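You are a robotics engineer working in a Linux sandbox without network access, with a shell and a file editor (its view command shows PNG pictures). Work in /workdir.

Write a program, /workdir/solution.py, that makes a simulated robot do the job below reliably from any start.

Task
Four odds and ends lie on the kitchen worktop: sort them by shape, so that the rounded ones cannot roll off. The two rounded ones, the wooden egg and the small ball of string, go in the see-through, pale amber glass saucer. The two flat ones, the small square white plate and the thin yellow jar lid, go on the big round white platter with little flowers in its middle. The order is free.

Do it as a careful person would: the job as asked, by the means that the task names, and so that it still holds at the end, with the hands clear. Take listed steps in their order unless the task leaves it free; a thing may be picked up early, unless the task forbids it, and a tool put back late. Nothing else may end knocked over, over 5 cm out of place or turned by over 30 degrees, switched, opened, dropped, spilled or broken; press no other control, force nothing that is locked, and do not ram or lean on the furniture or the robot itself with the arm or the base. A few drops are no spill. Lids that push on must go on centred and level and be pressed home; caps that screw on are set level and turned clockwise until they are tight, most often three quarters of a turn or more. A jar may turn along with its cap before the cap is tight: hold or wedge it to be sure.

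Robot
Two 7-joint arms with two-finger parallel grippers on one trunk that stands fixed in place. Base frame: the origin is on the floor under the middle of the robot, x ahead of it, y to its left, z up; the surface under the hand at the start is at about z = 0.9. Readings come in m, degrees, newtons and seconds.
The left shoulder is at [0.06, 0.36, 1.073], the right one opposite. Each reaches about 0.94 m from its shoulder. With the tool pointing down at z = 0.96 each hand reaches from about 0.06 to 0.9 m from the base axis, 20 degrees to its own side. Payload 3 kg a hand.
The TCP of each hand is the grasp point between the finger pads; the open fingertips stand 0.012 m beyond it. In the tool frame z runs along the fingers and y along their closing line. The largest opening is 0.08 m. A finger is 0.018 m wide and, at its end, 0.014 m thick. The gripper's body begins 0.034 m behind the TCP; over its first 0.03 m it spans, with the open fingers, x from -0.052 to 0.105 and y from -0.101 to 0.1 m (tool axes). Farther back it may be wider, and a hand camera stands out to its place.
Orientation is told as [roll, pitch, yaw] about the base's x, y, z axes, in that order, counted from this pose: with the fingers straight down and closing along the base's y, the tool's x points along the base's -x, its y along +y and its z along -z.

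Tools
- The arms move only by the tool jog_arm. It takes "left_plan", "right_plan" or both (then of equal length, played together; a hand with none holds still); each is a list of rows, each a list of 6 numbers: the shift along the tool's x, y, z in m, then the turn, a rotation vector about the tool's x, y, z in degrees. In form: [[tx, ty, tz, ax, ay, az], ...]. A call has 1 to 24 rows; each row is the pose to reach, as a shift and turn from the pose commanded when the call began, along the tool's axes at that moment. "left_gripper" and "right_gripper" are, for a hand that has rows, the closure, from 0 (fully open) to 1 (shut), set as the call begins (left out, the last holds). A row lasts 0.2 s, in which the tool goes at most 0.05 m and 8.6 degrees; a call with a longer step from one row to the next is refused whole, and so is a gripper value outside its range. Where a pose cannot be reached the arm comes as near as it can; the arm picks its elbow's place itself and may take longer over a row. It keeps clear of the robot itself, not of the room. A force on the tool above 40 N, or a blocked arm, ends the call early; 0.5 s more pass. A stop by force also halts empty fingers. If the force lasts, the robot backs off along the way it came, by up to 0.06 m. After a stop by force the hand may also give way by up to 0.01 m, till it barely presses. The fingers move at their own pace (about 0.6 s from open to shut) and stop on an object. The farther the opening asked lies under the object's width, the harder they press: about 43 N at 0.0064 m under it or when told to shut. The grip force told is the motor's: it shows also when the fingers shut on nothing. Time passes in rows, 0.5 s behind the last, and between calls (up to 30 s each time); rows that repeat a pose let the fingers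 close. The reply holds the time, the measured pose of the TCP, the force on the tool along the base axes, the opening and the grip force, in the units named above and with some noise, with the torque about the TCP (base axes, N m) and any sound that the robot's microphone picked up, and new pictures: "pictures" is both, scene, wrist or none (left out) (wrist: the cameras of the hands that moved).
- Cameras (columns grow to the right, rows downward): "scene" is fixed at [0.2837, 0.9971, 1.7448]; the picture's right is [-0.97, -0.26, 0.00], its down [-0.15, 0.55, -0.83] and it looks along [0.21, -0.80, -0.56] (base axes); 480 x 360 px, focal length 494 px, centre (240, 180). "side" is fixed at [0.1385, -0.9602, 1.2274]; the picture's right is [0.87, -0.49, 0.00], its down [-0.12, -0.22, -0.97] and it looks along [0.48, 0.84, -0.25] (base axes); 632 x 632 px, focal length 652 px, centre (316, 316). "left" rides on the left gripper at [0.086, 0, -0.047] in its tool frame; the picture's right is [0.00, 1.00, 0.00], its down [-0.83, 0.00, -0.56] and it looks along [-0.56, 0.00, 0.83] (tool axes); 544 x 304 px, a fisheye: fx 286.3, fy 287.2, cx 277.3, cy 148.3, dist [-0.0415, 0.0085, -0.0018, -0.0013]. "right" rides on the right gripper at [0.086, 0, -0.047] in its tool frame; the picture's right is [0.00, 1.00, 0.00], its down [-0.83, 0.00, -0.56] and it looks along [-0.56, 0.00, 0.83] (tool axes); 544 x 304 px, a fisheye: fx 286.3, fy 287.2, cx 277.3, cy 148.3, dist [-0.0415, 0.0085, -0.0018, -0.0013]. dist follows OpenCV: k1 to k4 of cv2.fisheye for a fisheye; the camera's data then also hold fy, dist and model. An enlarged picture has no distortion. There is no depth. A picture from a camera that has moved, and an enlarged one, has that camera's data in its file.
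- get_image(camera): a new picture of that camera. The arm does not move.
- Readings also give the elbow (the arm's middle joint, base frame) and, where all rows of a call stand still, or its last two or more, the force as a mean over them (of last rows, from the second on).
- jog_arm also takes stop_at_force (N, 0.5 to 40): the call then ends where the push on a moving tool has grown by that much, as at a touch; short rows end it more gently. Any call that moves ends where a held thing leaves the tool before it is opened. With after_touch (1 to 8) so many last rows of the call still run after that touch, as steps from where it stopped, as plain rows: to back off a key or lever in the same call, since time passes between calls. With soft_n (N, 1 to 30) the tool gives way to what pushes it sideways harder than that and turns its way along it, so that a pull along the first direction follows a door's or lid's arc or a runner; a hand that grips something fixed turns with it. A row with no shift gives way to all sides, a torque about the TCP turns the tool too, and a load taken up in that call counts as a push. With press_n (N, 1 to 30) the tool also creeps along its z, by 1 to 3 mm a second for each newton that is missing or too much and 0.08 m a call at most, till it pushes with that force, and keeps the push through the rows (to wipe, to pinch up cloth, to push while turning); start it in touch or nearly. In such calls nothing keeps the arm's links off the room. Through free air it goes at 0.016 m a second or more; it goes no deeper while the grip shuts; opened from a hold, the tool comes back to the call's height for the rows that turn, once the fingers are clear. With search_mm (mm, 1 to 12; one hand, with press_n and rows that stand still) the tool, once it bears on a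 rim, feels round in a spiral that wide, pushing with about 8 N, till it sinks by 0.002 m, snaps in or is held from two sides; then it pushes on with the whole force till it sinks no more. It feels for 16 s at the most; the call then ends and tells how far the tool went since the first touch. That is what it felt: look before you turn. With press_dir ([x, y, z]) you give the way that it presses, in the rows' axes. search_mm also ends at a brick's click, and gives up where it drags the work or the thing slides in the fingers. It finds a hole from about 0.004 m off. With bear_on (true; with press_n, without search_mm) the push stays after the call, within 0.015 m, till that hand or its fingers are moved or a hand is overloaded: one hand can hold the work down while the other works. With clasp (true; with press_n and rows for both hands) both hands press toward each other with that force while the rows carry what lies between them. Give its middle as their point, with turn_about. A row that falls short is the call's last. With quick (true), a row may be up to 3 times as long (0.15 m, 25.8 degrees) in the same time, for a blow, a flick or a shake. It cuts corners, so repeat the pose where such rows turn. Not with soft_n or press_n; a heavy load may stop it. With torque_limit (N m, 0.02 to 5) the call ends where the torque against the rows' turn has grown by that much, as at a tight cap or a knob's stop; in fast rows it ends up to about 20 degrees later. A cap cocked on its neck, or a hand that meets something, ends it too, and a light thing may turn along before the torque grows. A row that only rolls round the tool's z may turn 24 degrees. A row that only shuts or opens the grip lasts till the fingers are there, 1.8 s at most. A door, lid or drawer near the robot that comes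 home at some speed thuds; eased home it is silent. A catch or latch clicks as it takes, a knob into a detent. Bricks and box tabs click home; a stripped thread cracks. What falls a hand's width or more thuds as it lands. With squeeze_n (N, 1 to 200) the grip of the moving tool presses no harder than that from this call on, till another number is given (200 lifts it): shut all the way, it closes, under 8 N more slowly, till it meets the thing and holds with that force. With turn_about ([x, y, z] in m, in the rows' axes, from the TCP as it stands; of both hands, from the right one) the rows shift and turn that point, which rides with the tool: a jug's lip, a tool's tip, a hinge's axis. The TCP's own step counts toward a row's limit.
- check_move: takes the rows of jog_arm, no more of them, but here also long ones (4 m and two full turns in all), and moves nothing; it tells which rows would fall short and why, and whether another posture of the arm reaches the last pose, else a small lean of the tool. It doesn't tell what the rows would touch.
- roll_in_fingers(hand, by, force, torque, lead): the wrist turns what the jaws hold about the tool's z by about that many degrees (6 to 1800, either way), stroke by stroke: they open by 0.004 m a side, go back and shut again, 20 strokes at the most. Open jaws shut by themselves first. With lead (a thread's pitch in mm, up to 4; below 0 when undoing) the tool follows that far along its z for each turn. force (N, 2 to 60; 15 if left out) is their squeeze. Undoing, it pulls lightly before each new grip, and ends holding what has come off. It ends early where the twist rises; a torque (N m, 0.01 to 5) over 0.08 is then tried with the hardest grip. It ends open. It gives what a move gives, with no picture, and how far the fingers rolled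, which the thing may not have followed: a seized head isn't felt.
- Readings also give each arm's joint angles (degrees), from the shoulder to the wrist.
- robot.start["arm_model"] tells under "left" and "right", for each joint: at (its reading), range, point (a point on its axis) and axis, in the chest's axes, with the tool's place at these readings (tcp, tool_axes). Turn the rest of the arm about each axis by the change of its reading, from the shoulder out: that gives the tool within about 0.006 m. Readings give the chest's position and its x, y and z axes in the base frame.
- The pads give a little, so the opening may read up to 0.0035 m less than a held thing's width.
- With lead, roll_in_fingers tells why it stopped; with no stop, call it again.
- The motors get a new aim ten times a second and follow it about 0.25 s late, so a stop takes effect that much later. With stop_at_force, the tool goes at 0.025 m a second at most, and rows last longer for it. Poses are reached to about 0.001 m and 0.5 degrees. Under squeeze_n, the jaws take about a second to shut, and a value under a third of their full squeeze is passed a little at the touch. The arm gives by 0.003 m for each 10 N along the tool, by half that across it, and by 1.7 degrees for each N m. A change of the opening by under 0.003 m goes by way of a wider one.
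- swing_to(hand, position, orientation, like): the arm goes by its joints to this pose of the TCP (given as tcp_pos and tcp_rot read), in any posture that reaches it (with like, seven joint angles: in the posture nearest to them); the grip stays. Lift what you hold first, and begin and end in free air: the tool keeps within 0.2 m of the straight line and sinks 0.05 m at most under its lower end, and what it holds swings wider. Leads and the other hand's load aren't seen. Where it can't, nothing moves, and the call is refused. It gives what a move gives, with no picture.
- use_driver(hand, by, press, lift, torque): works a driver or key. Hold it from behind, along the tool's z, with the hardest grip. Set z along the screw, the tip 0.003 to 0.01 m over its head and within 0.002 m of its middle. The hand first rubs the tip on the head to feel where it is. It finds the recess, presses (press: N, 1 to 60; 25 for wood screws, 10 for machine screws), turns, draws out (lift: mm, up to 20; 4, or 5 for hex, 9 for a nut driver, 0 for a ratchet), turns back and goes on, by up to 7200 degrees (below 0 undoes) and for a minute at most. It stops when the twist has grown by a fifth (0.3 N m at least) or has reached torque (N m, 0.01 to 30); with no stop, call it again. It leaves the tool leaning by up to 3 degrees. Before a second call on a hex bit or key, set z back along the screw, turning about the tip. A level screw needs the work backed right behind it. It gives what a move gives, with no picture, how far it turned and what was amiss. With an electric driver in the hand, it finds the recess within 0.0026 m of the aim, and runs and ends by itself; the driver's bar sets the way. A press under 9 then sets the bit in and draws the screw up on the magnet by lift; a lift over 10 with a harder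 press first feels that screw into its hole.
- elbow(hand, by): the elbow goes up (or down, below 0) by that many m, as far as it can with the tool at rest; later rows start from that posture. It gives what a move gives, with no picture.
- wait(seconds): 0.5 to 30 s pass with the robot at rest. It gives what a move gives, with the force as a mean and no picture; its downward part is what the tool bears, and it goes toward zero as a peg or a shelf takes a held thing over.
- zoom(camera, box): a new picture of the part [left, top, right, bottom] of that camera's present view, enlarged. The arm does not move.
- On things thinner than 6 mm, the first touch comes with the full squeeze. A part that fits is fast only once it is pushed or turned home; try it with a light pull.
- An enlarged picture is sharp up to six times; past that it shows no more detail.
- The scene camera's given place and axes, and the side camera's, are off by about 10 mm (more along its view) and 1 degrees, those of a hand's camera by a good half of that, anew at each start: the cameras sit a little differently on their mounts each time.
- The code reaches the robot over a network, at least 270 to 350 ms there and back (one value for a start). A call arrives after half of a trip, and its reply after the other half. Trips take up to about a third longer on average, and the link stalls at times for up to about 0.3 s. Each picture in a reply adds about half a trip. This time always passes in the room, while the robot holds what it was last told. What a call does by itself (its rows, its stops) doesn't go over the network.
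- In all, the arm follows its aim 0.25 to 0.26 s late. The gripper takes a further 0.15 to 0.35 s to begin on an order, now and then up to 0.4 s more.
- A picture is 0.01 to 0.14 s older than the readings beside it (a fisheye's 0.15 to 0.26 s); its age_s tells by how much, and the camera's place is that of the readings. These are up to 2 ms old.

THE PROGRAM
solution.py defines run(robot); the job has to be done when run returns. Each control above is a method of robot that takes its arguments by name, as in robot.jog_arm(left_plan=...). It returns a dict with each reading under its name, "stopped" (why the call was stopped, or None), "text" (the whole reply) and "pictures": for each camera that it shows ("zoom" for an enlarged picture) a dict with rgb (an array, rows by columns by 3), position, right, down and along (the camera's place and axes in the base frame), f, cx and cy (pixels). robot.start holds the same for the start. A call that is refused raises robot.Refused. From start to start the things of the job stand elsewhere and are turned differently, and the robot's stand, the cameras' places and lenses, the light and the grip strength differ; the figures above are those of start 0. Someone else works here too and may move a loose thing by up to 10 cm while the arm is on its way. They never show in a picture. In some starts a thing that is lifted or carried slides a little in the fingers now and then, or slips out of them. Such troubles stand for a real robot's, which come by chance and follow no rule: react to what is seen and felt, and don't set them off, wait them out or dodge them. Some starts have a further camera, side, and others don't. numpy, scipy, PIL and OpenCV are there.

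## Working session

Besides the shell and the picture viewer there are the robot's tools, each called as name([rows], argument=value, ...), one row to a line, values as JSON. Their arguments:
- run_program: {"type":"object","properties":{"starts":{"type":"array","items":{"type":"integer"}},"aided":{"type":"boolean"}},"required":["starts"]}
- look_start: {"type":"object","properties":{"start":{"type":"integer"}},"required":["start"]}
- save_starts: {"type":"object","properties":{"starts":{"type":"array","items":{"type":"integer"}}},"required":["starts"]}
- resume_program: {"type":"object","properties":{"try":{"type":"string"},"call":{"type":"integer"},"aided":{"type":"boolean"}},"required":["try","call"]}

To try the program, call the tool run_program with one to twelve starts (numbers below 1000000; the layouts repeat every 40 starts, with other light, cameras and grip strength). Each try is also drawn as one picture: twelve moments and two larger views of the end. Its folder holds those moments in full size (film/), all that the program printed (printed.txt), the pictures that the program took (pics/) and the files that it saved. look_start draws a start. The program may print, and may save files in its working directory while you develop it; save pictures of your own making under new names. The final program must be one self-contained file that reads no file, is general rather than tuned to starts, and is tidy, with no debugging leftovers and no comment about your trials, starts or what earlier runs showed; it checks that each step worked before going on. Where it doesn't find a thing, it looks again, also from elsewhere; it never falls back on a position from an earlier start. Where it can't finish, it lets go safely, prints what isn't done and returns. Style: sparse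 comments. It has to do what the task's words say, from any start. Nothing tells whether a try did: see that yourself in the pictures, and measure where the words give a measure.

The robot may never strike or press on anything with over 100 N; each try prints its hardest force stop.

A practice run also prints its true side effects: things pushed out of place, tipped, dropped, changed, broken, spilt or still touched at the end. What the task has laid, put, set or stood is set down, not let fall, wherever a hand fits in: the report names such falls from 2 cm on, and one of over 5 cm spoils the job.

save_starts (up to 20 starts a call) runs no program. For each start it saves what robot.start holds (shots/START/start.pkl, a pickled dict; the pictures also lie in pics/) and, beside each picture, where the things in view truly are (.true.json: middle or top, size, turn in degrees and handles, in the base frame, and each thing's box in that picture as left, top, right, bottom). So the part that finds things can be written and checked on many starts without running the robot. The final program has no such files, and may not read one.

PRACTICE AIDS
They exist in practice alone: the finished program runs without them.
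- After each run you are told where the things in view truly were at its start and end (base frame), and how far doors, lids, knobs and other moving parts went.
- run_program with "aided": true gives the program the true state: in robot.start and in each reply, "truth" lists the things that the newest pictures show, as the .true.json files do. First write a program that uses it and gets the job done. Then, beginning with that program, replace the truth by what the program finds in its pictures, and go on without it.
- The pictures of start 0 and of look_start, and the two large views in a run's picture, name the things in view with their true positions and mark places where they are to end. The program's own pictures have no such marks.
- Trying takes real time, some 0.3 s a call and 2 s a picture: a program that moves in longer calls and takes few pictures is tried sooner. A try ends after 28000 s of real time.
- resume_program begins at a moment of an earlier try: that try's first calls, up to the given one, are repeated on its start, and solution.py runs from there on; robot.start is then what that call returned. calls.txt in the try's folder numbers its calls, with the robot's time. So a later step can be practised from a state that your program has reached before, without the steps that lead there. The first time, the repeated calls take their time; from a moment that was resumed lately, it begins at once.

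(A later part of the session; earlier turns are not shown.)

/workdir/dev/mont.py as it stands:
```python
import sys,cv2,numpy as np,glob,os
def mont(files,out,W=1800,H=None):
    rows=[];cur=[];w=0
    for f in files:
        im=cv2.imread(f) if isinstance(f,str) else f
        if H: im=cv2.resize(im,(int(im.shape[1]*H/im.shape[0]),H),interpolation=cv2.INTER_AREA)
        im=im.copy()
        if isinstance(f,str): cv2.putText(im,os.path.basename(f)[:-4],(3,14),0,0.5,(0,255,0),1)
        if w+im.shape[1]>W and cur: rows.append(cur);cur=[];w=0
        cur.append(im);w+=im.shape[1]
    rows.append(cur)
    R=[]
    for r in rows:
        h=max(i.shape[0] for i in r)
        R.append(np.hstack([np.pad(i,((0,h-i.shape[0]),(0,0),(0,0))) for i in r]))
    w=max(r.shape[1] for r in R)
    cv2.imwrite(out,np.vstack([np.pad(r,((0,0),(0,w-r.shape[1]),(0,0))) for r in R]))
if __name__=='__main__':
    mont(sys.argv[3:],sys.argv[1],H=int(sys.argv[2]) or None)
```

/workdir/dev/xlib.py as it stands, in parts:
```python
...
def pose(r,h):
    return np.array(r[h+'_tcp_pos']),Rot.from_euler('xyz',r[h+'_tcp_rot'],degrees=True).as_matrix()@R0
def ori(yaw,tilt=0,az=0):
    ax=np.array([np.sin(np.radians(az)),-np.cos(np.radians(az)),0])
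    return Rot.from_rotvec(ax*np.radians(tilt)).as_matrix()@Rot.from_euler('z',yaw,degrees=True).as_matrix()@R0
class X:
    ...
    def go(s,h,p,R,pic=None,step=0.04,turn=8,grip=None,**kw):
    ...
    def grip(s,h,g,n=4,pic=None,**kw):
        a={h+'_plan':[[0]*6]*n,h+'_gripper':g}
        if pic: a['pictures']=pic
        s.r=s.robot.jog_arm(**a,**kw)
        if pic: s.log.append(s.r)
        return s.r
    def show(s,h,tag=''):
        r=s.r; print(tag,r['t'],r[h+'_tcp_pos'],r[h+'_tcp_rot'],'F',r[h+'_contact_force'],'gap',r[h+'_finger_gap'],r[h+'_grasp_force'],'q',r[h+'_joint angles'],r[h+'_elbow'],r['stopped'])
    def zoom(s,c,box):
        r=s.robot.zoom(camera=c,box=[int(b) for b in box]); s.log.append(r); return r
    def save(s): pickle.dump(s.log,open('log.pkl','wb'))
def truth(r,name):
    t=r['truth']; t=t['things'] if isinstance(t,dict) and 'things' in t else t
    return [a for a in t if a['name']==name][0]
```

View /workdir/view/a.png

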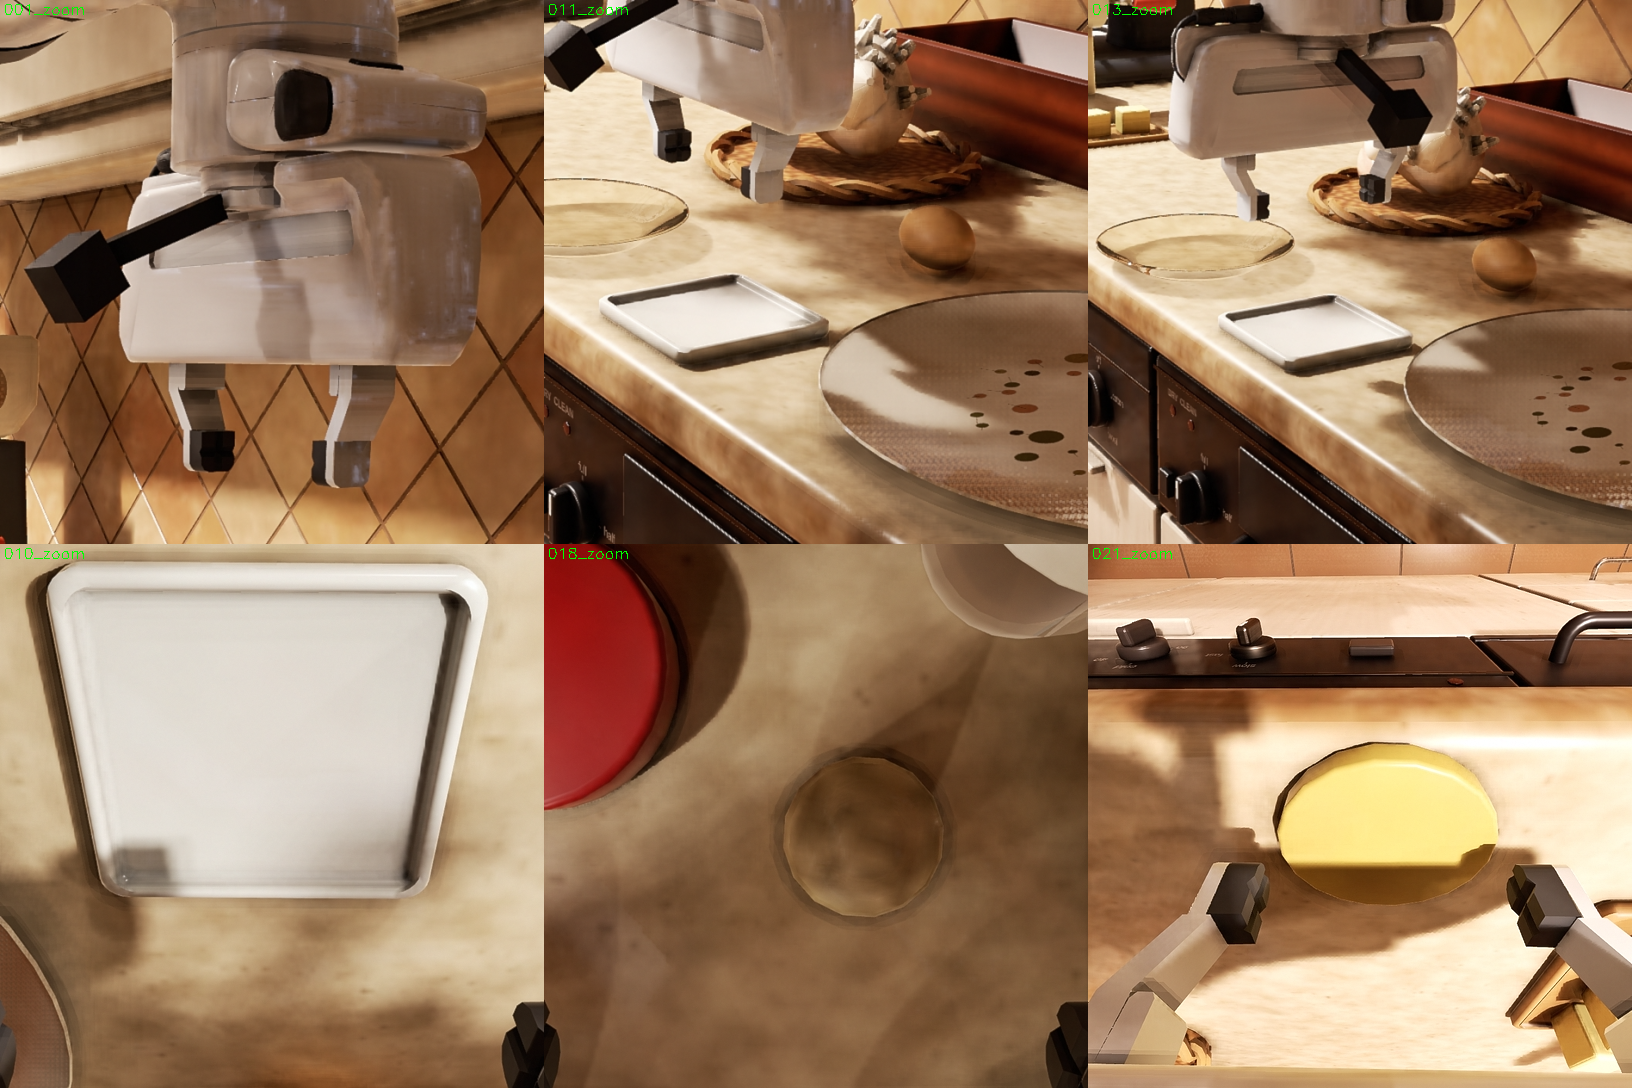

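View /workdir/view/b.png

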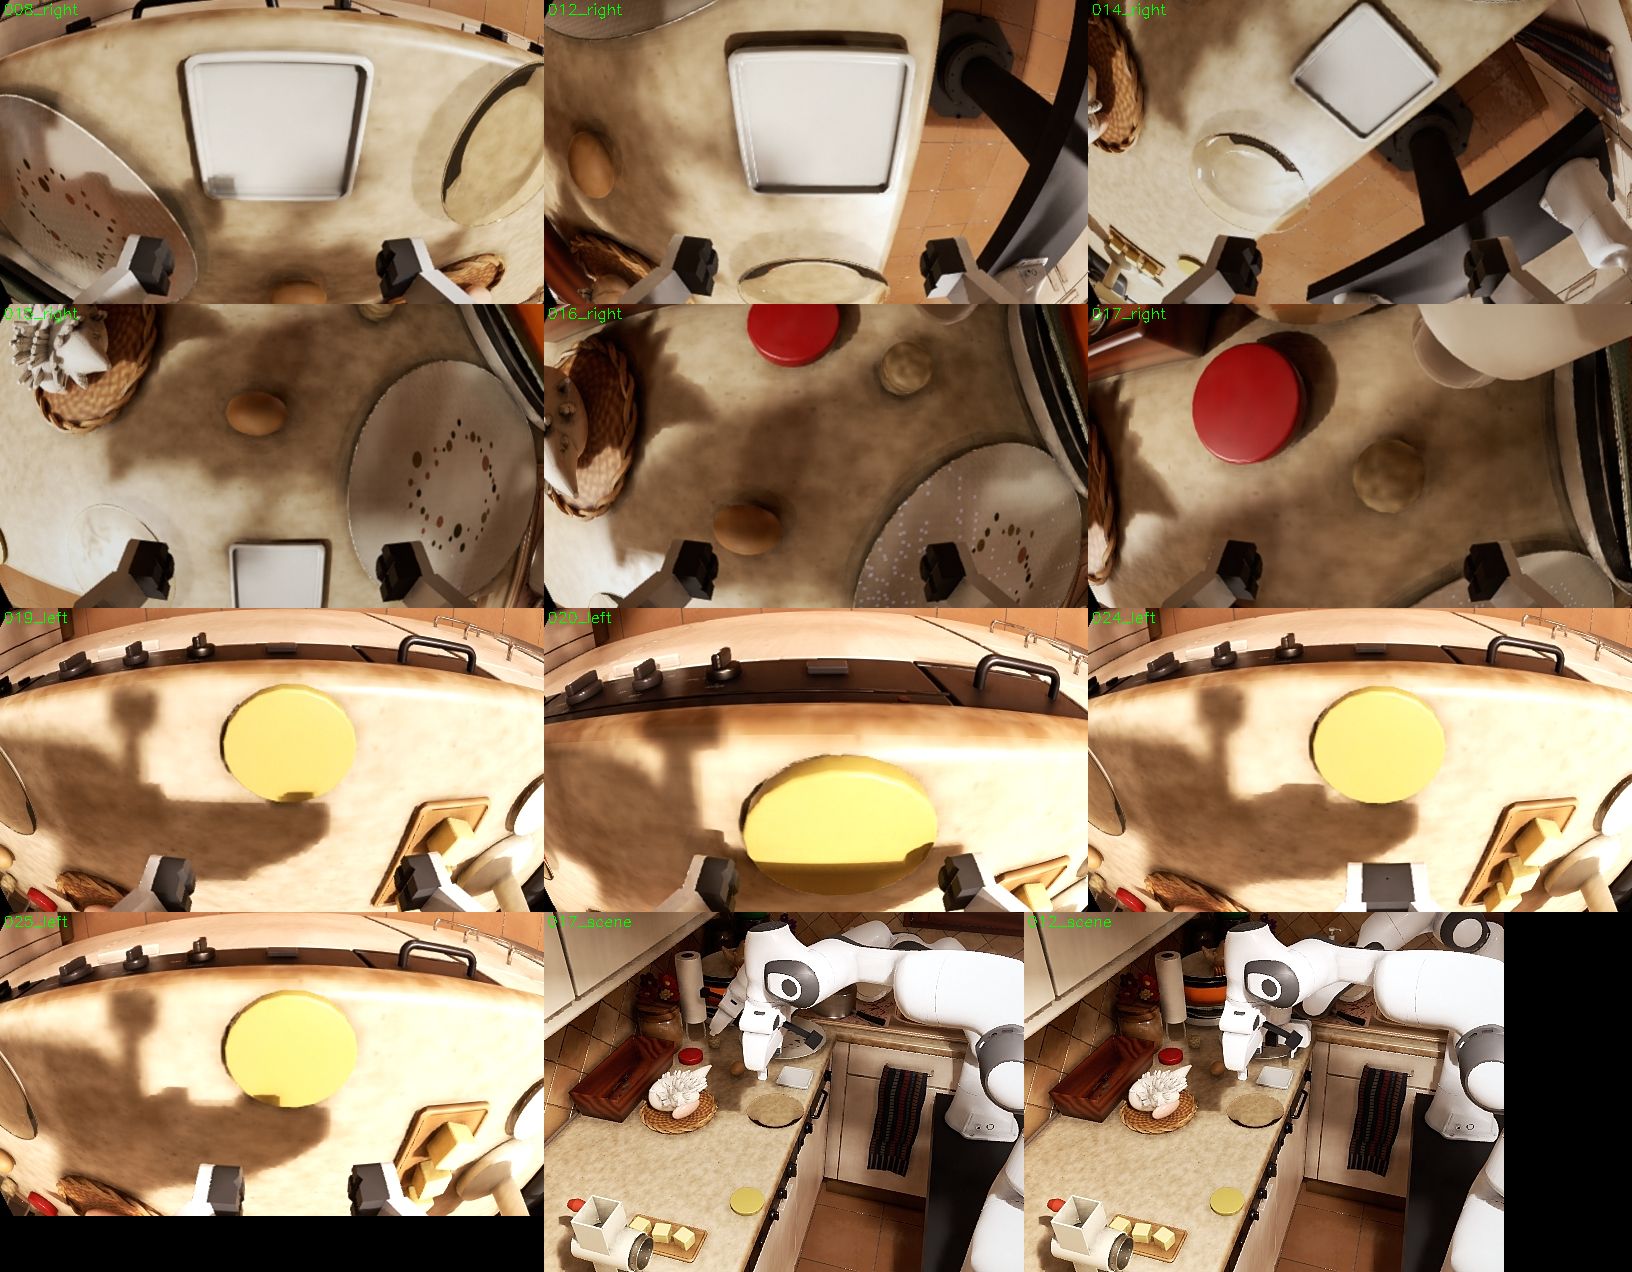

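```bash
cd /workdir; cat > dev/x2.py <<'E'
def run(robot):
    x=X(robot)
    T=lambda n:np.array(truth(robot.start,n)['centre'])
    lid=T('spare jar lid'); tray=T('pulp tray'); pl=T('floral cake platter')
    def now(n):
        try:
            t=truth(x.r,n); print('   ',n,t['centre'],t['yaw'],t['tilt'],t['foot_top_z'])
        except Exception as e: print('   no',n)
    h='left'
    for off in [0,0.0015,0.003,0.005]:
        x.go(h,lid+[0,off,0.04],ori(0),'wrist',grip=0); now('spare jar lid')
        lid=np.array(truth(x.r,'spare jar lid')['centre'])
        x.go(h,lid+[0,off,0.025],ori(0)); x.show(h,'above')
        x.go(h,lid+[0,off,0.003],ori(0),'wrist',stop_at_force=4,step=0.003); x.show(h,'down'); now('spare jar lid')
        if off==0:
            p,R=pose(x.r,h); x.go(h,p+[0,0,0.0015],ori(0)); x.show(h,'up')
            x.grip(h,1,squeeze_n=25,pic='wrist'); x.show(h,'shut')
            x.go(h,p+[0,0,0.04],ori(0),'wrist'); x.show(h,'lift'); now('spare jar lid')
            x.zoom('left',[90,80,460,304])
            x.go(h,p+[0.03,-0.06,0.04],ori(0),'wrist'); x.show(h,'carry'); now('spare jar lid')
            x.go(h,p+[0.03,-0.06,-0.005],ori(0),'wrist',stop_at_force=3,step=0.004); x.show(h,'set'); now('spare jar lid')
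            x.grip(h,0,pic='wrist'); x.show(h,'open'); now('spare jar lid')
            lid=np.array(truth(x.r,'spare jar lid')['centre'])
        p,R=pose(x.r,h); x.go(h,p+[0,0,0.04],ori(0),'wrist'); now('spare jar lid')
    h='right'
    g=tray+[0,0.0465,0]
    x.go(h,g+[0,0,0.06],ori(0),'wrist',grip=0.62); x.show(h,'above tray')
    x.go(h,g+[0,0,0.025],ori(0))
    x.go(h,g+[0,0,0.002],ori(0),'wrist',stop_at_force=4,step=0.003); x.show(h,'down'); now('pulp tray')
    p,R=pose(x.r,h); x.go(h,p+[0,0,0.0015],ori(0)); x.show(h,'up')
    x.grip(h,1,squeeze_n=25,pic='wrist'); x.show(h,'shut'); now('pulp tray')
    x.go(h,p+[0,0,0.04],ori(0),'wrist'); x.show(h,'lift'); now('pulp tray')
    x.zoom('side',[280,280,450,450])
    q=pl+[-0.04,0.0465,0]; q[2]=p[2]+0.04
    x.go(h,q,ori(0),'wrist'); x.show(h,'carry'); now('pulp tray')
    q[2]=p[2]-0.003
    x.go(h,q,ori(0),'wrist',stop_at_force=3,step=0.004); x.show(h,'set'); now('pulp tray')
    x.grip(h,0.7,pic='wrist'); x.show(h,'open'); now('pulp tray')
    p,R=pose(x.r,h); x.go(h,p+[0,0,0.06],ori(0),'wrist'); now('pulp tray')
    x.zoom('side',[400,300,632,500])
    x.save()
E
cat dev/xlib.py dev/x2.py > solution.py
```

```text
(no output)
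```

run_program(starts=[0], aided=true)

```text
start 0: the program ran to its end; ended at 61 s after 35 calls; force stops 0; side effects: none; picture: runs/004_start0/film.png
truly, at the start (base frame, m): darning egg middle [0.78, -0.189, 0.92], turned 176.0 degrees; amber glass saucer middle [0.606, -0.021, 0.911], turned 14.0 degrees; small ball of kitchen string middle [0.911, -0.317, 0.921], turned -14.0 degrees; pulp tray middle [0.6, -0.21, 0.905], turned -180.0 degrees; floral cake platter middle [0.703, -0.428, 0.911], turned -180.0 degrees; spare jar lid middle [0.575, 0.299, 0.905], turned -11.0 degrees; upturned steel saucepan middle [0.52, -0.663, 0.962], turned 156.0 degrees; honey dipper middle [0.869, -0.555, 1.087], turned -140.0 degrees; cheese cube middle [0.66, 0.44, 0.919], turned 162.0 degrees; murex shell middle [0.858, 0.016, 0.963], turned -118.0 degrees; dishwasher programme dial middle [0.539, -0.429, 0.782], turned to 0.0 degrees (shut 0.0, open 210.0); cheese cube middle [0.71, 0.44, 0.919], turned -171.0 degrees; washing machine temperature dial middle [0.539, 0.139, 0.774], turned to -0.0 degrees (shut 0.0, open 210.0); washing machine spin dial middle [0.539, 0.214, 0.774], turned to -0.0 degrees (shut 0.0, open 90.0); small cheese board middle [0.71, 0.44, 0.904], turned -90.0 degrees; pottery dove middle [0.9, -0.62, 1.118], turned -138.0 degrees
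truly, at the end (base frame, m): darning egg middle [0.78, -0.189, 0.92], turned 176.0 degrees; amber glass saucer middle [0.606, -0.021, 0.911], turned 14.0 degrees; small ball of kitchen string middle [0.911, -0.317, 0.921], turned -14.0 degrees; pulp tray middle [0.664, -0.425, 0.911], turned -180.0 degrees; floral cake platter middle [0.703, -0.428, 0.911], turned 180.0 degrees; spare jar lid middle [0.605, 0.238, 0.905], turned -11.0 degrees; washing machine spin dial middle [0.539, 0.214, 0.774], turned to -0.0 degrees (shut 0.0, open 90.0); washing machine start button middle [0.544, 0.294, 0.772], slid to -0.0 (shut 0.0, open 0.004); cheese cube middle [0.66, 0.44, 0.919], turned 162.0 degrees; washing machine temperature dial middle [0.539, 0.139, 0.774], turned to -0.0 degrees (shut 0.0, open 210.0); cheese cube middle [0.71, 0.44, 0.919], turned -171.0 degrees; small cheese board middle [0.71, 0.44, 0.904], turned -90.0 degrees; cheese cube middle [0.76, 0.44, 0.919], turned 171.0 degrees; washing machine programme dial middle [0.539, 0.044, 0.772], turned to -0.0 degrees (shut 0.0, open 210.0); detergent drawer middle [0.611, 0.454, 0.773], slid to 0.0 (shut 0.0, open 0.15); honey dipper middle [0.869, -0.555, 1.087], turned -140.0 degrees
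truly, parts that move: dishwasher programme dial turns from 0 (shut) to 210 (open) degrees: 0 at the start, 0 to 0 on the way, 0 at the end; washing machine temperature dial turns from 0 (shut) to 210 (open) degrees: -0 at the start, -0 to -0 on the way, -0 at the end; washing machine spin dial turns from 0 (shut) to 90 (open) degrees: -0 at the start, -0 to -0 on the way, -0 at the end; washing machine start button slides from 0 (shut) to 4 (open) mm: -0 at the start, -0 to -0 on the way, -0 at the end; detergent drawer slides from 0 (shut) to 150 (open) mm: 0 at the start, 0 to 0 on the way, 0 at the end; washing machine programme dial turns from 0 (shut) to 210 (open) degrees: -0 at the start, -0 to -0 on the way, -0 at the end; dishwasher load dial turns from 0 (shut) to 90 (open) degrees: 0 at the start, 0 to 0 on the way, 0 at the end; dishwasher start button slides from 0 (shut) to 4 (open) mm: -0 at the start, -0 to -0 on the way, -0 at the end
  spare jar lid [0.605, 0.238, 0.905] -11.0 0 [0.9, 0.911]
    spare jar lid [0.605, 0.238, 0.905] -11.0 0 [0.9, 0.911]
above tray 41.1 [0.5991, -0.1625, 0.9656] [0.0, -0.2, -0.1] F [0.3, -0.4, -1.4] gap 0.0309 0.0 q [8.8, 11.8, 11.7, 120.2, -3.3, 48.2, 22.5] [0.1988, -0.3232, 1.3655] None
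STOP stopped in row 7 (right hand): the force on the tool changed by as much as was asked; the commanded pose now lies on the row's line, as far along as the tool got
down 44.7 [0.6015, -0.164, 0.9169] [-0.1, 0.2, -0.1] F [0.5, 0.9, 0.8] gap 0.0309 0.1 q [9.1, 16.8, 11.0, 121.0, -4.7, 42.8, 23.3] [0.2233, -0.3195, 1.353] stopped in row 7 (right hand): the force on the tool changed by as much as was asked; the commanded pose now lies on the row's line, as far along as the tool got
    pulp tray [0.601, -0.21, 0.905] 180.0 0 [0.9, 0.91]
up 46.0 [0.6008, -0.1645, 0.918] [0.0, -0.2, 0.4] F [1.0, -0.3, -0.2] gap 0.0309 0.1 q [9.0, 16.4, 11.1, 121.6, -4.7, 42.1, 22.7] [0.2235, -0.3164, 1.3529] None
shut 49.3 [0.6008, -0.1646, 0.9181] [0.0, -0.3, 0.3] F [-0.3, -0.3, 0.5] gap 0.0041 26.6 q [9.0, 16.4, 11.1, 121.6, -4.7, 42.1, 22.8] [0.2213, -0.3191, 1.3541] None
    pulp tray [0.601, -0.212, 0.905] -180.0 0 [0.9, 0.91]
lift 50.6 [0.603, -0.1647, 0.9577] [0.0, 0.3, -0.2] F [-0.1, 1.0, -0.2] gap 0.0041 26.6 q [8.7, 13.1, 11.4, 119.5, -3.4, 48.0, 22.3] [0.2051, -0.3203, 1.3639] None
    pulp tray [0.602, -0.212, 0.945] 180.0 1 [0.939, 0.95]
carry 53.5 [0.6609, -0.3854, 0.9546] [0.0, -0.2, 0.1] F [0.7, -0.1, 0.3] gap 0.0041 27.1 q [-5.3, 16.7, 3.1, 114.5, -1.1, 48.7, -1.7] [0.2303, -0.3719, 1.3541] None
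    pulp tray [0.661, -0.433, 0.941] -180.0 0 [0.936, 0.947]
STOP stopped in row 11 (right hand): the force on the tool changed by as much as was asked; the commanded pose now lies on the row's line, as far along as the tool got
set 56.5 [0.6648, -0.3773, 0.9243] [0.0, -0.2, 0.1] F [0.6, -0.2, 0.7] gap 0.0041 26.8 q [-4.7, 19.9, 3.2, 114.8, -1.5, 45.1, -0.7] [0.2445, -0.3712, 1.3415] stopped in row 11 (right hand): the force on the tool changed by as much as was asked; the commanded pose now lies on the row's line, as far along as the tool got
    pulp tray [0.665, -0.425, 0.911] -180.0 0 [0.906, 0.916]
open 58.7 [0.6647, -0.3773, 0.9243] [0.0, -0.2, 0.1] F [-0.7, 0.1, 0.4] gap 0.0243 0.0 q [-4.7, 19.9, 3.2, 114.8, -1.5, 45.1, -0.7] [0.2445, -0.3712, 1.3415] None
    pulp tray [0.664, -0.425, 0.911] -180.0 0 [0.906, 0.916]
    pulp tray [0.664, -0.425, 0.911] -180.0 0 [0.906, 0.916]
```

```bash
cd /workdir; R=$(ls -d runs/* | tail -1); echo $R; sed 's/ q \[.*\] \[.*\]//' $R/printed.txt | cut -c1-220; ls $R/pics | grep zoom.png
```

```text
runs/004_start0
    spare jar lid [0.575, 0.299, 0.905] -11.0 0 [0.9, 0.911]
above 3.9 [0.5761, 0.2986, 0.9301] [0.0, 0.0, 0.0] F [-1.2, 0.0, -0.3] gap 0.08 0.0 None
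STOP stopped in row 8 (left hand): the force on the tool changed by as much as was asked; the commanded pose now lies on the row's line, as far along as the tool got
down 6.5 [0.5745, 0.2972, 0.9124] [0.0, 0.0, 0.0] F [-0.1, 0.6, -0.3] gap 0.08 0.1 stopped in row 8 (left hand): the force on the tool changed by as much as was asked; the commanded pose now lies on the row's line, as fa
    spare jar lid [0.575, 0.299, 0.905] -11.0 0 [0.9, 0.911]
up 7.8 [0.5746, 0.2975, 0.9148] [0.0, 0.0, 0.0] F [-1.0, -0.3, -0.4] gap 0.08 0.1 None
shut 9.8 [0.5747, 0.2975, 0.9149] [0.0, 0.0, 0.0] F [0.0, -0.3, 0.3] gap 0.0762 24.8 None
lift 11.1 [0.5736, 0.2973, 0.9518] [0.0, 0.0, 0.0] F [0.3, 0.1, -0.3] gap 0.0762 24.8 None
    spare jar lid [0.574, 0.297, 0.943] -11.0 1 [0.937, 0.949]
carry 13.2 [0.606, 0.2364, 0.9525] [0.0, 0.0, 0.0] F [-0.7, 0.8, 0.9] gap 0.0762 25.0 None
    spare jar lid [0.606, 0.236, 0.944] -11.0 1 [0.938, 0.95]
STOP stopped in row 12 (left hand): the force on the tool changed by as much as was asked; the commanded pose now lies on the row's line, as far along as the tool got
set 16.6 [0.6039, 0.2382, 0.9149] [0.1, 0.0, 0.0] F [0.5, -0.6, -0.4] gap 0.0762 24.5 stopped in row 12 (left hand): the force on the tool changed by as much as was asked; the commanded pose now lies on the row's line, a
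    spare jar lid [0.604, 0.238, 0.906] -11.0 1 [0.9, 0.912]
open 18.3 [0.6039, 0.2381, 0.9149] [0.0, 0.0, 0.0] F [0.5, 0.2, 0.3] gap 0.0802 0.0 None
    spare jar lid [0.604, 0.238, 0.905] -11.0 0 [0.9, 0.911]
    spare jar lid [0.604, 0.238, 0.905] -11.0 0 [0.9, 0.911]
    spare jar lid [0.604, 0.238, 0.905] -11.0 0 [0.9, 0.911]
above 22.6 [0.6037, 0.2397, 0.9287] [0.0, 0.0, 0.0] F [-0.7, -0.4, -0.2] gap 0.0802 0.1 None
STOP stopped in row 7 (left hand): the force on the tool changed by as much as was asked; the commanded pose now lies on the row's line, as far along as the tool got
down 24.8 [0.6038, 0.2394, 0.9123] [0.0, 0.0, 0.0] F [0.3, -0.1, -0.6] gap 0.0802 0.0 stopped in row 7 (left hand): the force on the tool changed by as much as was asked; the commanded pose now lies on the row's line, as
    spare jar lid [0.604, 0.238, 0.905] -11.0 0 [0.9, 0.911]
    spare jar lid [0.604, 0.238, 0.905] -11.0 0 [0.9, 0.911]
    spare jar lid [0.604, 0.238, 0.905] -11.0 0 [0.9, 0.911]
above 29.0 [0.6043, 0.2427, 0.9296] [0.0, 0.0, 0.0] F [-0.2, -0.1, 0.4] gap 0.0802 0.1 None
STOP stopped in row 4 (left hand): the force on the tool changed by as much as was asked; the commanded pose now lies on the row's line, as far along as the tool got
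down 30.7 [0.605, 0.2411, 0.9232] [0.0, 0.0, 0.0] F [0.5, -0.1, 0.3] gap 0.0802 0.1 stopped in row 4 (left hand): the force on the tool changed by as much as was asked; the commanded pose now lies on the row's line, as f
    spare jar lid [0.604, 0.238, 0.905] -11.0 0 [0.9, 0.911]
    spare jar lid [0.604, 0.238, 0.905] -11.0 0 [0.9, 0.911]
    spare jar lid [0.604, 0.238, 0.905] -11.0 0 [0.9, 0.911]
above 34.9 [0.6028, 0.2418, 0.9298] [0.1, 0.0, 0.0] F [0.5, -0.5, 1.1] gap 0.0802 0.1 None
STOP stopped in row 5 (left hand): the force on the tool changed by as much as was asked; the commanded pose now lies on the row's line, as far along as the tool got
down 36.6 [0.6029, 0.242, 0.9232] [0.0, 0.0, 0.0] F [0.6, 0.6, 0.4] gap 0.0802 0.1 stopped in row 5 (left hand): the force on the tool changed by as much as was asked; the commanded pose now lies on the row's line, as fa
    spare jar lid [0.605, 0.238, 0.905] -11.0 0 [0.9, 0.911]
    spare jar lid [0.605, 0.238, 0.905] -11.0 0 [0.9, 0.911]
above tray 41.1 [0.5991, -0.1625, 0.9656] [0.0, -0.2, -0.1] F [0.3, -0.4, -1.4] gap 0.0309 0.0 None
STOP stopped in row 7 (right hand): the force on the tool changed by as much as was asked; the commanded pose now lies on the row's line, as far along as the tool got
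down 44.7 [0.6015, -0.164, 0.9169] [-0.1, 0.2, -0.1] F [0.5, 0.9, 0.8] gap 0.0309 0.1 stopped in row 7 (right hand): the force on the tool changed by as much as was asked; the commanded pose now lies on the row's line, a
    pulp tray [0.601, -0.21, 0.905] 180.0 0 [0.9, 0.91]
up 46.0 [0.6008, -0.1645, 0.918] [0.0, -0.2, 0.4] F [1.0, -0.3, -0.2] gap 0.0309 0.1 None
shut 49.3 [0.6008, -0.1646, 0.9181] [0.0, -0.3, 0.3] F [-0.3, -0.3, 0.5] gap 0.0041 26.6 None
    pulp tray [0.601, -0.212, 0.905] -180.0 0 [0.9, 0.91]
lift 50.6 [0.603, -0.1647, 0.9577] [0.0, 0.3, -0.2] F [-0.1, 1.0, -0.2] gap 0.0041 26.6 None
    pulp tray [0.602, -0.212, 0.945] 180.0 1 [0.939, 0.95]
carry 53.5 [0.6609, -0.3854, 0.9546] [0.0, -0.2, 0.1] F [0.7, -0.1, 0.3] gap 0.0041 27.1 None
    pulp tray [0.661, -0.433, 0.941] -180.0 0 [0.936, 0.947]
STOP stopped in row 11 (right hand): the force on the tool changed by as much as was asked; the commanded pose now lies on the row's line, as far along as the tool got
set 56.5 [0.6648, -0.3773, 0.9243] [0.0, -0.2, 0.1] F [0.6, -0.2, 0.7] gap 0.0041 26.8 stopped in row 11 (right hand): the force on the tool changed by as much as was asked; the commanded pose now lies on the row's line,
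    pulp tray [0.665, -0.425, 0.911] -180.0 0 [0.906, 0.916]
open 58.7 [0.6647, -0.3773, 0.9243] [0.0, -0.2, 0.1] F [-0.7, 0.1, 0.4] gap 0.0243 0.0 None
    pulp tray [0.664, -0.425, 0.911] -180.0 0 [0.906, 0.916]
    pulp tray [0.664, -0.425, 0.911] -180.0 0 [0.906, 0.916]
008_zoom.png
038_zoom.png
044_zoom.png
```

```bash
cd /workdir; cat > dev/x3.py <<'E'
import numpy as np, cv2, pickle, time
from scipy.spatial.transform import Rotation as Rot
R0=np.diag([-1.,1,-1])
def rot(g):
    return (Rot.from_rotvec([g[4],g[5],0],degrees=True)*Rot.from_euler('z',g[3],degrees=True)).as_matrix()@R0
def lean(t,az): return [t*np.sin(np.radians(az)),-t*np.cos(np.radians(az))]
class Y:
    def __init__(s,robot):
        s.robot=robot; s.r=robot.start; s.log=[]
        s.cmd={h:np.r_[s.r[h+'_tcp_pos'],0,0,0] for h in('left','right')}
    def go(s,**goals):
        n=max(max(np.linalg.norm((g-s.cmd[h])[:3])/0.028,np.linalg.norm((g-s.cmd[h])[3:])/5.2) for h,g in goals.items()); n=max(2,int(np.ceil(n)))
        u=np.arange(1,n+1)/n; u=u*u*(3-2*u); u=np.r_[u,1]
        paths={h:s.cmd[h]+np.outer(u,g-s.cmd[h]) for h,g in goals.items()}
        for i in range(0,len(u),20):
            a={}
            for h,P in paths.items():
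                c=s.cmd[h]; Q=rot(c)
                a[h+'_plan']=[[*map(float,Q.T@(g[:3]-c[:3])),*map(float,Rot.from_matrix(Q.T@rot(g)).as_rotvec(degrees=True))] for g in P[i:i+20]]
                s.cmd[h]=P[i:i+20][-1]
            s.r=s.robot.jog_arm(**a)
            if s.r['stopped']: print('STOP',s.r['stopped'])
    def err(s,h): return np.round((np.array(s.r[h+'_tcp_pos'])-s.cmd[h][:3])*1000,1)
    def zoom(s,h,tag):
        r=s.robot.zoom(camera=h,box=[66,140,488,156]); p=r['pictures']['zoom']; p['hand']=h; p['tag']=tag
        p['read']={k:v for k,v in s.r.items() if k not in('pictures','truth','text')}; s.log.append(p)
def run(robot):
    y=Y(robot)
    def G(h,az,side,tilt,r=0.44,z=1.19):
        a=np.radians(az); sh=np.array([0.06,0.36 if h=='left' else -0.36])
        return np.r_[sh+r*np.array([np.cos(a),np.sin(a)])+side*np.array([-np.sin(a),np.cos(a)]),z,az,lean(tilt,az)]
    for k,(al,ar,t) in enumerate([(-32,-12,8),(2,15,-4),(38,42,8)]):
        for side in(-0.035,0.035):
            y.go(left=G('left',al,side,t),right=G('right',ar,side,t))
            if robot.start['left_tcp_pos'][0]==0.5594:
                e=[y.err('left')]
                for i in range(2): y.r=robot.wait(seconds=0.5); e.append(y.err('left'))
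                print(*e)
            y.zoom('left',('fan',k)); y.zoom('right',('fan',k))
    pickle.dump(y.log,open('log.pkl','wb'))
E
cp dev/x3.py solution.py
```

```text
(no output)
```

run_program(starts=[0,1,39])

```text
start 0: the program ran to its end; ended at 33 s after 30 calls; force stops 0; side effects: none; picture: runs/005_start0/film.png
truly, at the start (base frame, m): darning egg middle [0.78, -0.189, 0.92], turned 176.0 degrees; amber glass saucer middle [0.606, -0.021, 0.911], turned 14.0 degrees; small ball of kitchen string middle [0.911, -0.317, 0.921], turned -14.0 degrees; pulp tray middle [0.6, -0.21, 0.905], turned -180.0 degrees; floral cake platter middle [0.703, -0.428, 0.911], turned -180.0 degrees; spare jar lid middle [0.575, 0.299, 0.905], turned -11.0 degrees; upturned steel saucepan middle [0.52, -0.663, 0.962], turned 156.0 degrees; honey dipper middle [0.869, -0.555, 1.087], turned -140.0 degrees; cheese cube middle [0.66, 0.44, 0.919], turned 162.0 degrees; murex shell middle [0.858, 0.016, 0.963], turned -118.0 degrees; dishwasher programme dial middle [0.539, -0.429, 0.782], turned to 0.0 degrees (shut 0.0, open 210.0); cheese cube middle [0.71, 0.44, 0.919], turned -171.0 degrees; washing machine temperature dial middle [0.539, 0.139, 0.774], turned to -0.0 degrees (shut 0.0, open 210.0); washing machine spin dial middle [0.539, 0.214, 0.774], turned to -0.0 degrees (shut 0.0, open 90.0); small cheese board middle [0.71, 0.44, 0.904], turned -90.0 degrees; pottery dove middle [0.9, -0.62, 1.118], turned -138.0 degrees
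truly, at the end (base frame, m): darning egg middle [0.78, -0.189, 0.92], turned 176.0 degrees; amber glass saucer middle [0.606, -0.021, 0.911], turned 14.0 degrees; small ball of kitchen string middle [0.911, -0.317, 0.921], turned -14.0 degrees; pulp tray middle [0.6, -0.21, 0.905], turned -180.0 degrees; floral cake platter middle [0.703, -0.428, 0.911], turned -180.0 degrees; spare jar lid middle [0.575, 0.299, 0.905], turned -11.0 degrees; cheese saucer middle [0.64, 0.57, 0.907], turned -90.0 degrees; cheese grater crank middle [0.737, 0.555, 1.042], turned to -0.1 degrees (shut 0.0, open 360.0); drum cheese grater middle [0.74, 0.57, 1.012], turned -90.0 degrees; cheese cube middle [0.66, 0.44, 0.919], turned 162.0 degrees
truly, parts that move: dishwasher programme dial turns from 0 (shut) to 210 (open) degrees: 0 at the start, 0 to 0 on the way, 0 at the end; washing machine temperature dial turns from 0 (shut) to 210 (open) degrees: -0 at the start, -0 to -0 on the way, -0 at the end; washing machine spin dial turns from 0 (shut) to 90 (open) degrees: -0 at the start, -0 to -0 on the way, -0 at the end; washing machine programme dial turns from 0 (shut) to 210 (open) degrees: -0 at the start, -0 to -0 on the way, -0 at the end; cheese grater crank turns from 0 (shut) to 360 (open) degrees: -0.1 at the start, -0.1 to -0.1 on the way, -0.1 at the end; washing machine start button slides from 0 (shut) to 4 (open) mm: -0 at the start, -0 to -0 on the way, -0 at the end; dishwasher load dial turns from 0 (shut) to 90 (open) degrees: 0 at the start, 0 to 0 on the way, 0 at the end; detergent drawer slides from 0 (shut) to 150 (open) mm: 0 at the start, 0 to 0 on the way, 0 at the end
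[-1.  -0.2  0.3] [-0.8  0.   0.2] [-0.8  0.   0.2]
[-0.6  1.5  2. ] [-0.8  1.   2.1] [-0.8  1.   2.3]
[1.2 2.3 1.4] [1.1 2.1 1.4] [1.1 2.1 1.3]
[2.7 0.5 0.2] [2.7 0.5 0.2] [2.7 0.5 0.2]
[ 0.7 -1.1 -0.3] [ 0.9 -1.4 -0.3] [ 0.9 -1.4 -0.3]
[1.  0.3 0.9] [1.2 0.2 0.9] [1.2 0.2 0.9]

start 1: the program ran to its end; ended at 21 s after 18 calls; force stops 0; side effects: none; picture: runs/005_start1/film.png
truly, at the start (base frame, m): darning egg middle [0.45, 0.336, 0.92], turned 136.0 degrees; amber glass saucer middle [0.382, 0.467, 0.911], turned -52.0 degrees; small ball of kitchen string middle [0.711, 0.428, 0.921], turned -96.0 degrees; pulp tray middle [0.573, 0.276, 0.905], turned -135.0 degrees; floral cake platter middle [0.8, 0.195, 0.911], turned -135.0 degrees; spare jar lid middle [0.315, 0.638, 0.905], turned -170.0 degrees; murex shell middle [0.596, 0.618, 0.963], turned -73.0 degrees; washing machine programme dial middle [0.35, 0.413, 0.772], turned to -0.0 degrees (shut 0.0, open 210.0); washing machine temperature dial middle [0.283, 0.48, 0.774], turned to -0.0 degrees (shut 0.0, open 210.0); wicker table mat middle [0.59, 0.64, 0.904], turned -135.0 degrees; dishwasher start button middle [0.451, 0.318, 0.755], slid to -0.0 (shut 0.0, open 0.004); dishwasher load dial middle [0.487, 0.276, 0.768], turned to 0.0 degrees (shut 0.0, open 90.0); washing machine spin dial middle [0.23, 0.533, 0.774], turned to -0.0 degrees (shut 0.0, open 90.0)
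truly, at the end (base frame, m): darning egg middle [0.45, 0.336, 0.92], turned 136.0 degrees; amber glass saucer middle [0.382, 0.467, 0.911], turned -52.0 degrees; small ball of kitchen string middle [0.711, 0.428, 0.921], turned -96.0 degrees; pulp tray middle [0.573, 0.276, 0.905], turned -135.0 degrees; floral cake platter middle [0.8, 0.195, 0.911], turned -135.0 degrees; spare jar lid middle [0.315, 0.638, 0.905], turned -170.0 degrees; murex shell middle [0.596, 0.618, 0.963], turned -73.0 degrees; wicker table mat middle [0.59, 0.64, 0.904], turned -135.0 degrees; cheese cube middle [0.226, 0.849, 0.919], turned -144.0 degrees; cheese cube middle [0.191, 0.813, 0.919], turned -126.0 degrees; cheese cube middle [0.155, 0.778, 0.919], turned -153.0 degrees; small cheese board middle [0.191, 0.813, 0.904], turned -45.0 degrees; cheese grater crank middle [0.128, 0.914, 1.042], turned to -0.1 degrees (shut 0.0, open 360.0); drum cheese grater middle [0.12, 0.927, 1.012], turned -45.0 degrees
truly, parts that move: washing machine programme dial turns from 0 (shut) to 210 (open) degrees: -0 at the start, -0 to -0 on the way, -0 at the end; washing machine temperature dial turns from 0 (shut) to 210 (open) degrees: -0 at the start, -0 to -0 on the way, -0 at the end; dishwasher start button slides from 0 (shut) to 4 (open) mm: -0 at the start, -0 to -0 on the way, -0 at the end; dishwasher load dial turns from 0 (shut) to 90 (open) degrees: 0 at the start, 0 to 0 on the way, 0 at the end; washing machine spin dial turns from 0 (shut) to 90 (open) degrees: -0 at the start, -0 to -0 on the way, -0 at the end; tap spout turns from 0 (shut) to 90 (open) degrees: 0 at the start, 0 to 0 on the way, 0 at the end; tap lever turns from 0 (shut) to 28 (open) degrees: -0 at the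 start, -0 to -0 on the way, -0 at the end; tap temperature collar turns from 0 (shut) to 70 (open) degrees: -0 at the start, -0 to -0 on the way, -0 at the end

start 39: the program ran to its end; ended at 19 s after 18 calls; force stops 0; side effects: none; picture: runs/005_start39/film.png
truly, at the start (base frame, m): darning egg middle [0.767, -0.23, 0.92], turned -24.0 degrees; amber glass saucer middle [0.652, -0.016, 0.911], turned -98.0 degrees; small ball of kitchen string middle [0.854, -0.171, 0.921], turned 140.0 degrees; pulp tray middle [0.6, -0.21, 0.905], turned -180.0 degrees; floral cake platter middle [0.703, -0.428, 0.911], turned -180.0 degrees; spare jar lid middle [0.615, 0.191, 0.905], turned 125.0 degrees; washing machine temperature dial middle [0.539, 0.139, 0.774], turned to -0.0 degrees (shut 0.0, open 210.0); washing machine programme dial middle [0.539, 0.044, 0.772], turned to -0.0 degrees (shut 0.0, open 210.0); washing machine spin dial middle [0.539, 0.214, 0.774], turned to -0.0 degrees (shut 0.0, open 90.0); murex shell middle [0.858, 0.016, 0.963], turned -118.0 degrees; washing machine start button middle [0.544, 0.294, 0.772], slid to -0.0 (shut 0.0, open 0.004); cheese cube middle [0.66, 0.44, 0.919], turned 162.0 degrees; dishwasher programme dial middle [0.539, -0.429, 0.782], turned to 0.0 degrees (shut 0.0, open 210.0); wicker table mat middle [0.87, 0.035, 0.904], turned -180.0 degrees; upturned steel saucepan middle [0.52, -0.663, 0.962], turned 156.0 degrees; cheese cube middle [0.71, 0.44, 0.919], turned -171.0 degrees
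truly, at the end (base frame, m): darning egg middle [0.767, -0.23, 0.92], turned -24.0 degrees; amber glass saucer middle [0.652, -0.016, 0.911], turned -98.0 degrees; small ball of kitchen string middle [0.854, -0.171, 0.921], turned 140.0 degrees; pulp tray middle [0.6, -0.21, 0.905], turned -180.0 degrees; floral cake platter middle [0.703, -0.428, 0.911], turned -180.0 degrees; spare jar lid middle [0.615, 0.191, 0.905], turned 125.0 degrees; cheese saucer middle [0.64, 0.57, 0.907], turned -90.0 degrees; cheese grater crank middle [0.737, 0.555, 1.042], turned to -0.1 degrees (shut 0.0, open 360.0); drum cheese grater middle [0.74, 0.57, 1.012], turned -90.0 degrees; cheese cube middle [0.66, 0.44, 0.919], turned 162.0 degrees
truly, parts that move: washing machine temperature dial turns from 0 (shut) to 210 (open) degrees: -0 at the start, -0 to -0 on the way, -0 at the end; washing machine programme dial turns from 0 (shut) to 210 (open) degrees: -0 at the start, -0 to -0 on the way, -0 at the end; washing machine spin dial turns from 0 (shut) to 90 (open) degrees: -0 at the start, -0 to -0 on the way, -0 at the end; washing machine start button slides from 0 (shut) to 4 (open) mm: -0 at the start, -0 to -0 on the way, -0 at the end; dishwasher programme dial turns from 0 (shut) to 210 (open) degrees: 0 at the start, 0 to 0 on the way, 0 at the end; cheese grater crank turns from 0 (shut) to 360 (open) degrees: -0.1 at the start, -0.1 to -0.1 on the way, -0.1 at the end; dishwasher load dial turns from 0 (shut) to 90 (open) degrees: 0 at the start, 0 to 0 on the way, 0 at the end; detergent drawer slides from 0 (shut) to 150 (open) mm: 0 at the start, 0 to 0 on the way, 0 at the end
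```

```bash
cd /workdir; ls runs; cat runs/005*/printed.txt; python3 dev/mont.py view/a.png 440 runs/005*/pics/*zoom.png; cat $(ls runs/005*/pics/*zoom.json | head -1)
```

```text
003_start0
004_start0
005_start0
005_start1
005_start39
[-1.  -0.2  0.3] [-0.8  0.   0.2] [-0.8  0.   0.2]
[-0.6  1.5  2. ] [-0.8  1.   2.1] [-0.8  1.   2.3]
[1.2 2.3 1.4] [1.1 2.1 1.4] [1.1 2.1 1.3]
[2.7 0.5 0.2] [2.7 0.5 0.2] [2.7 0.5 0.2]
[ 0.7 -1.1 -0.3] [ 0.9 -1.4 -0.3] [ 0.9 -1.4 -0.3]
[1.  0.3 0.9] [1.2 0.2 0.9] [1.2 0.2 0.9]
{"position": [0.3354, 0.1453, 1.2263], "right": [0.5304, 0.8478, -0.0012], "down": [0.6295, -0.3929, 0.6703], "along": [0.5679, -0.3563, -0.742], "f": 290.1, "cx": 272.4, "cy": 272.2, "age_s": 0.235}
```

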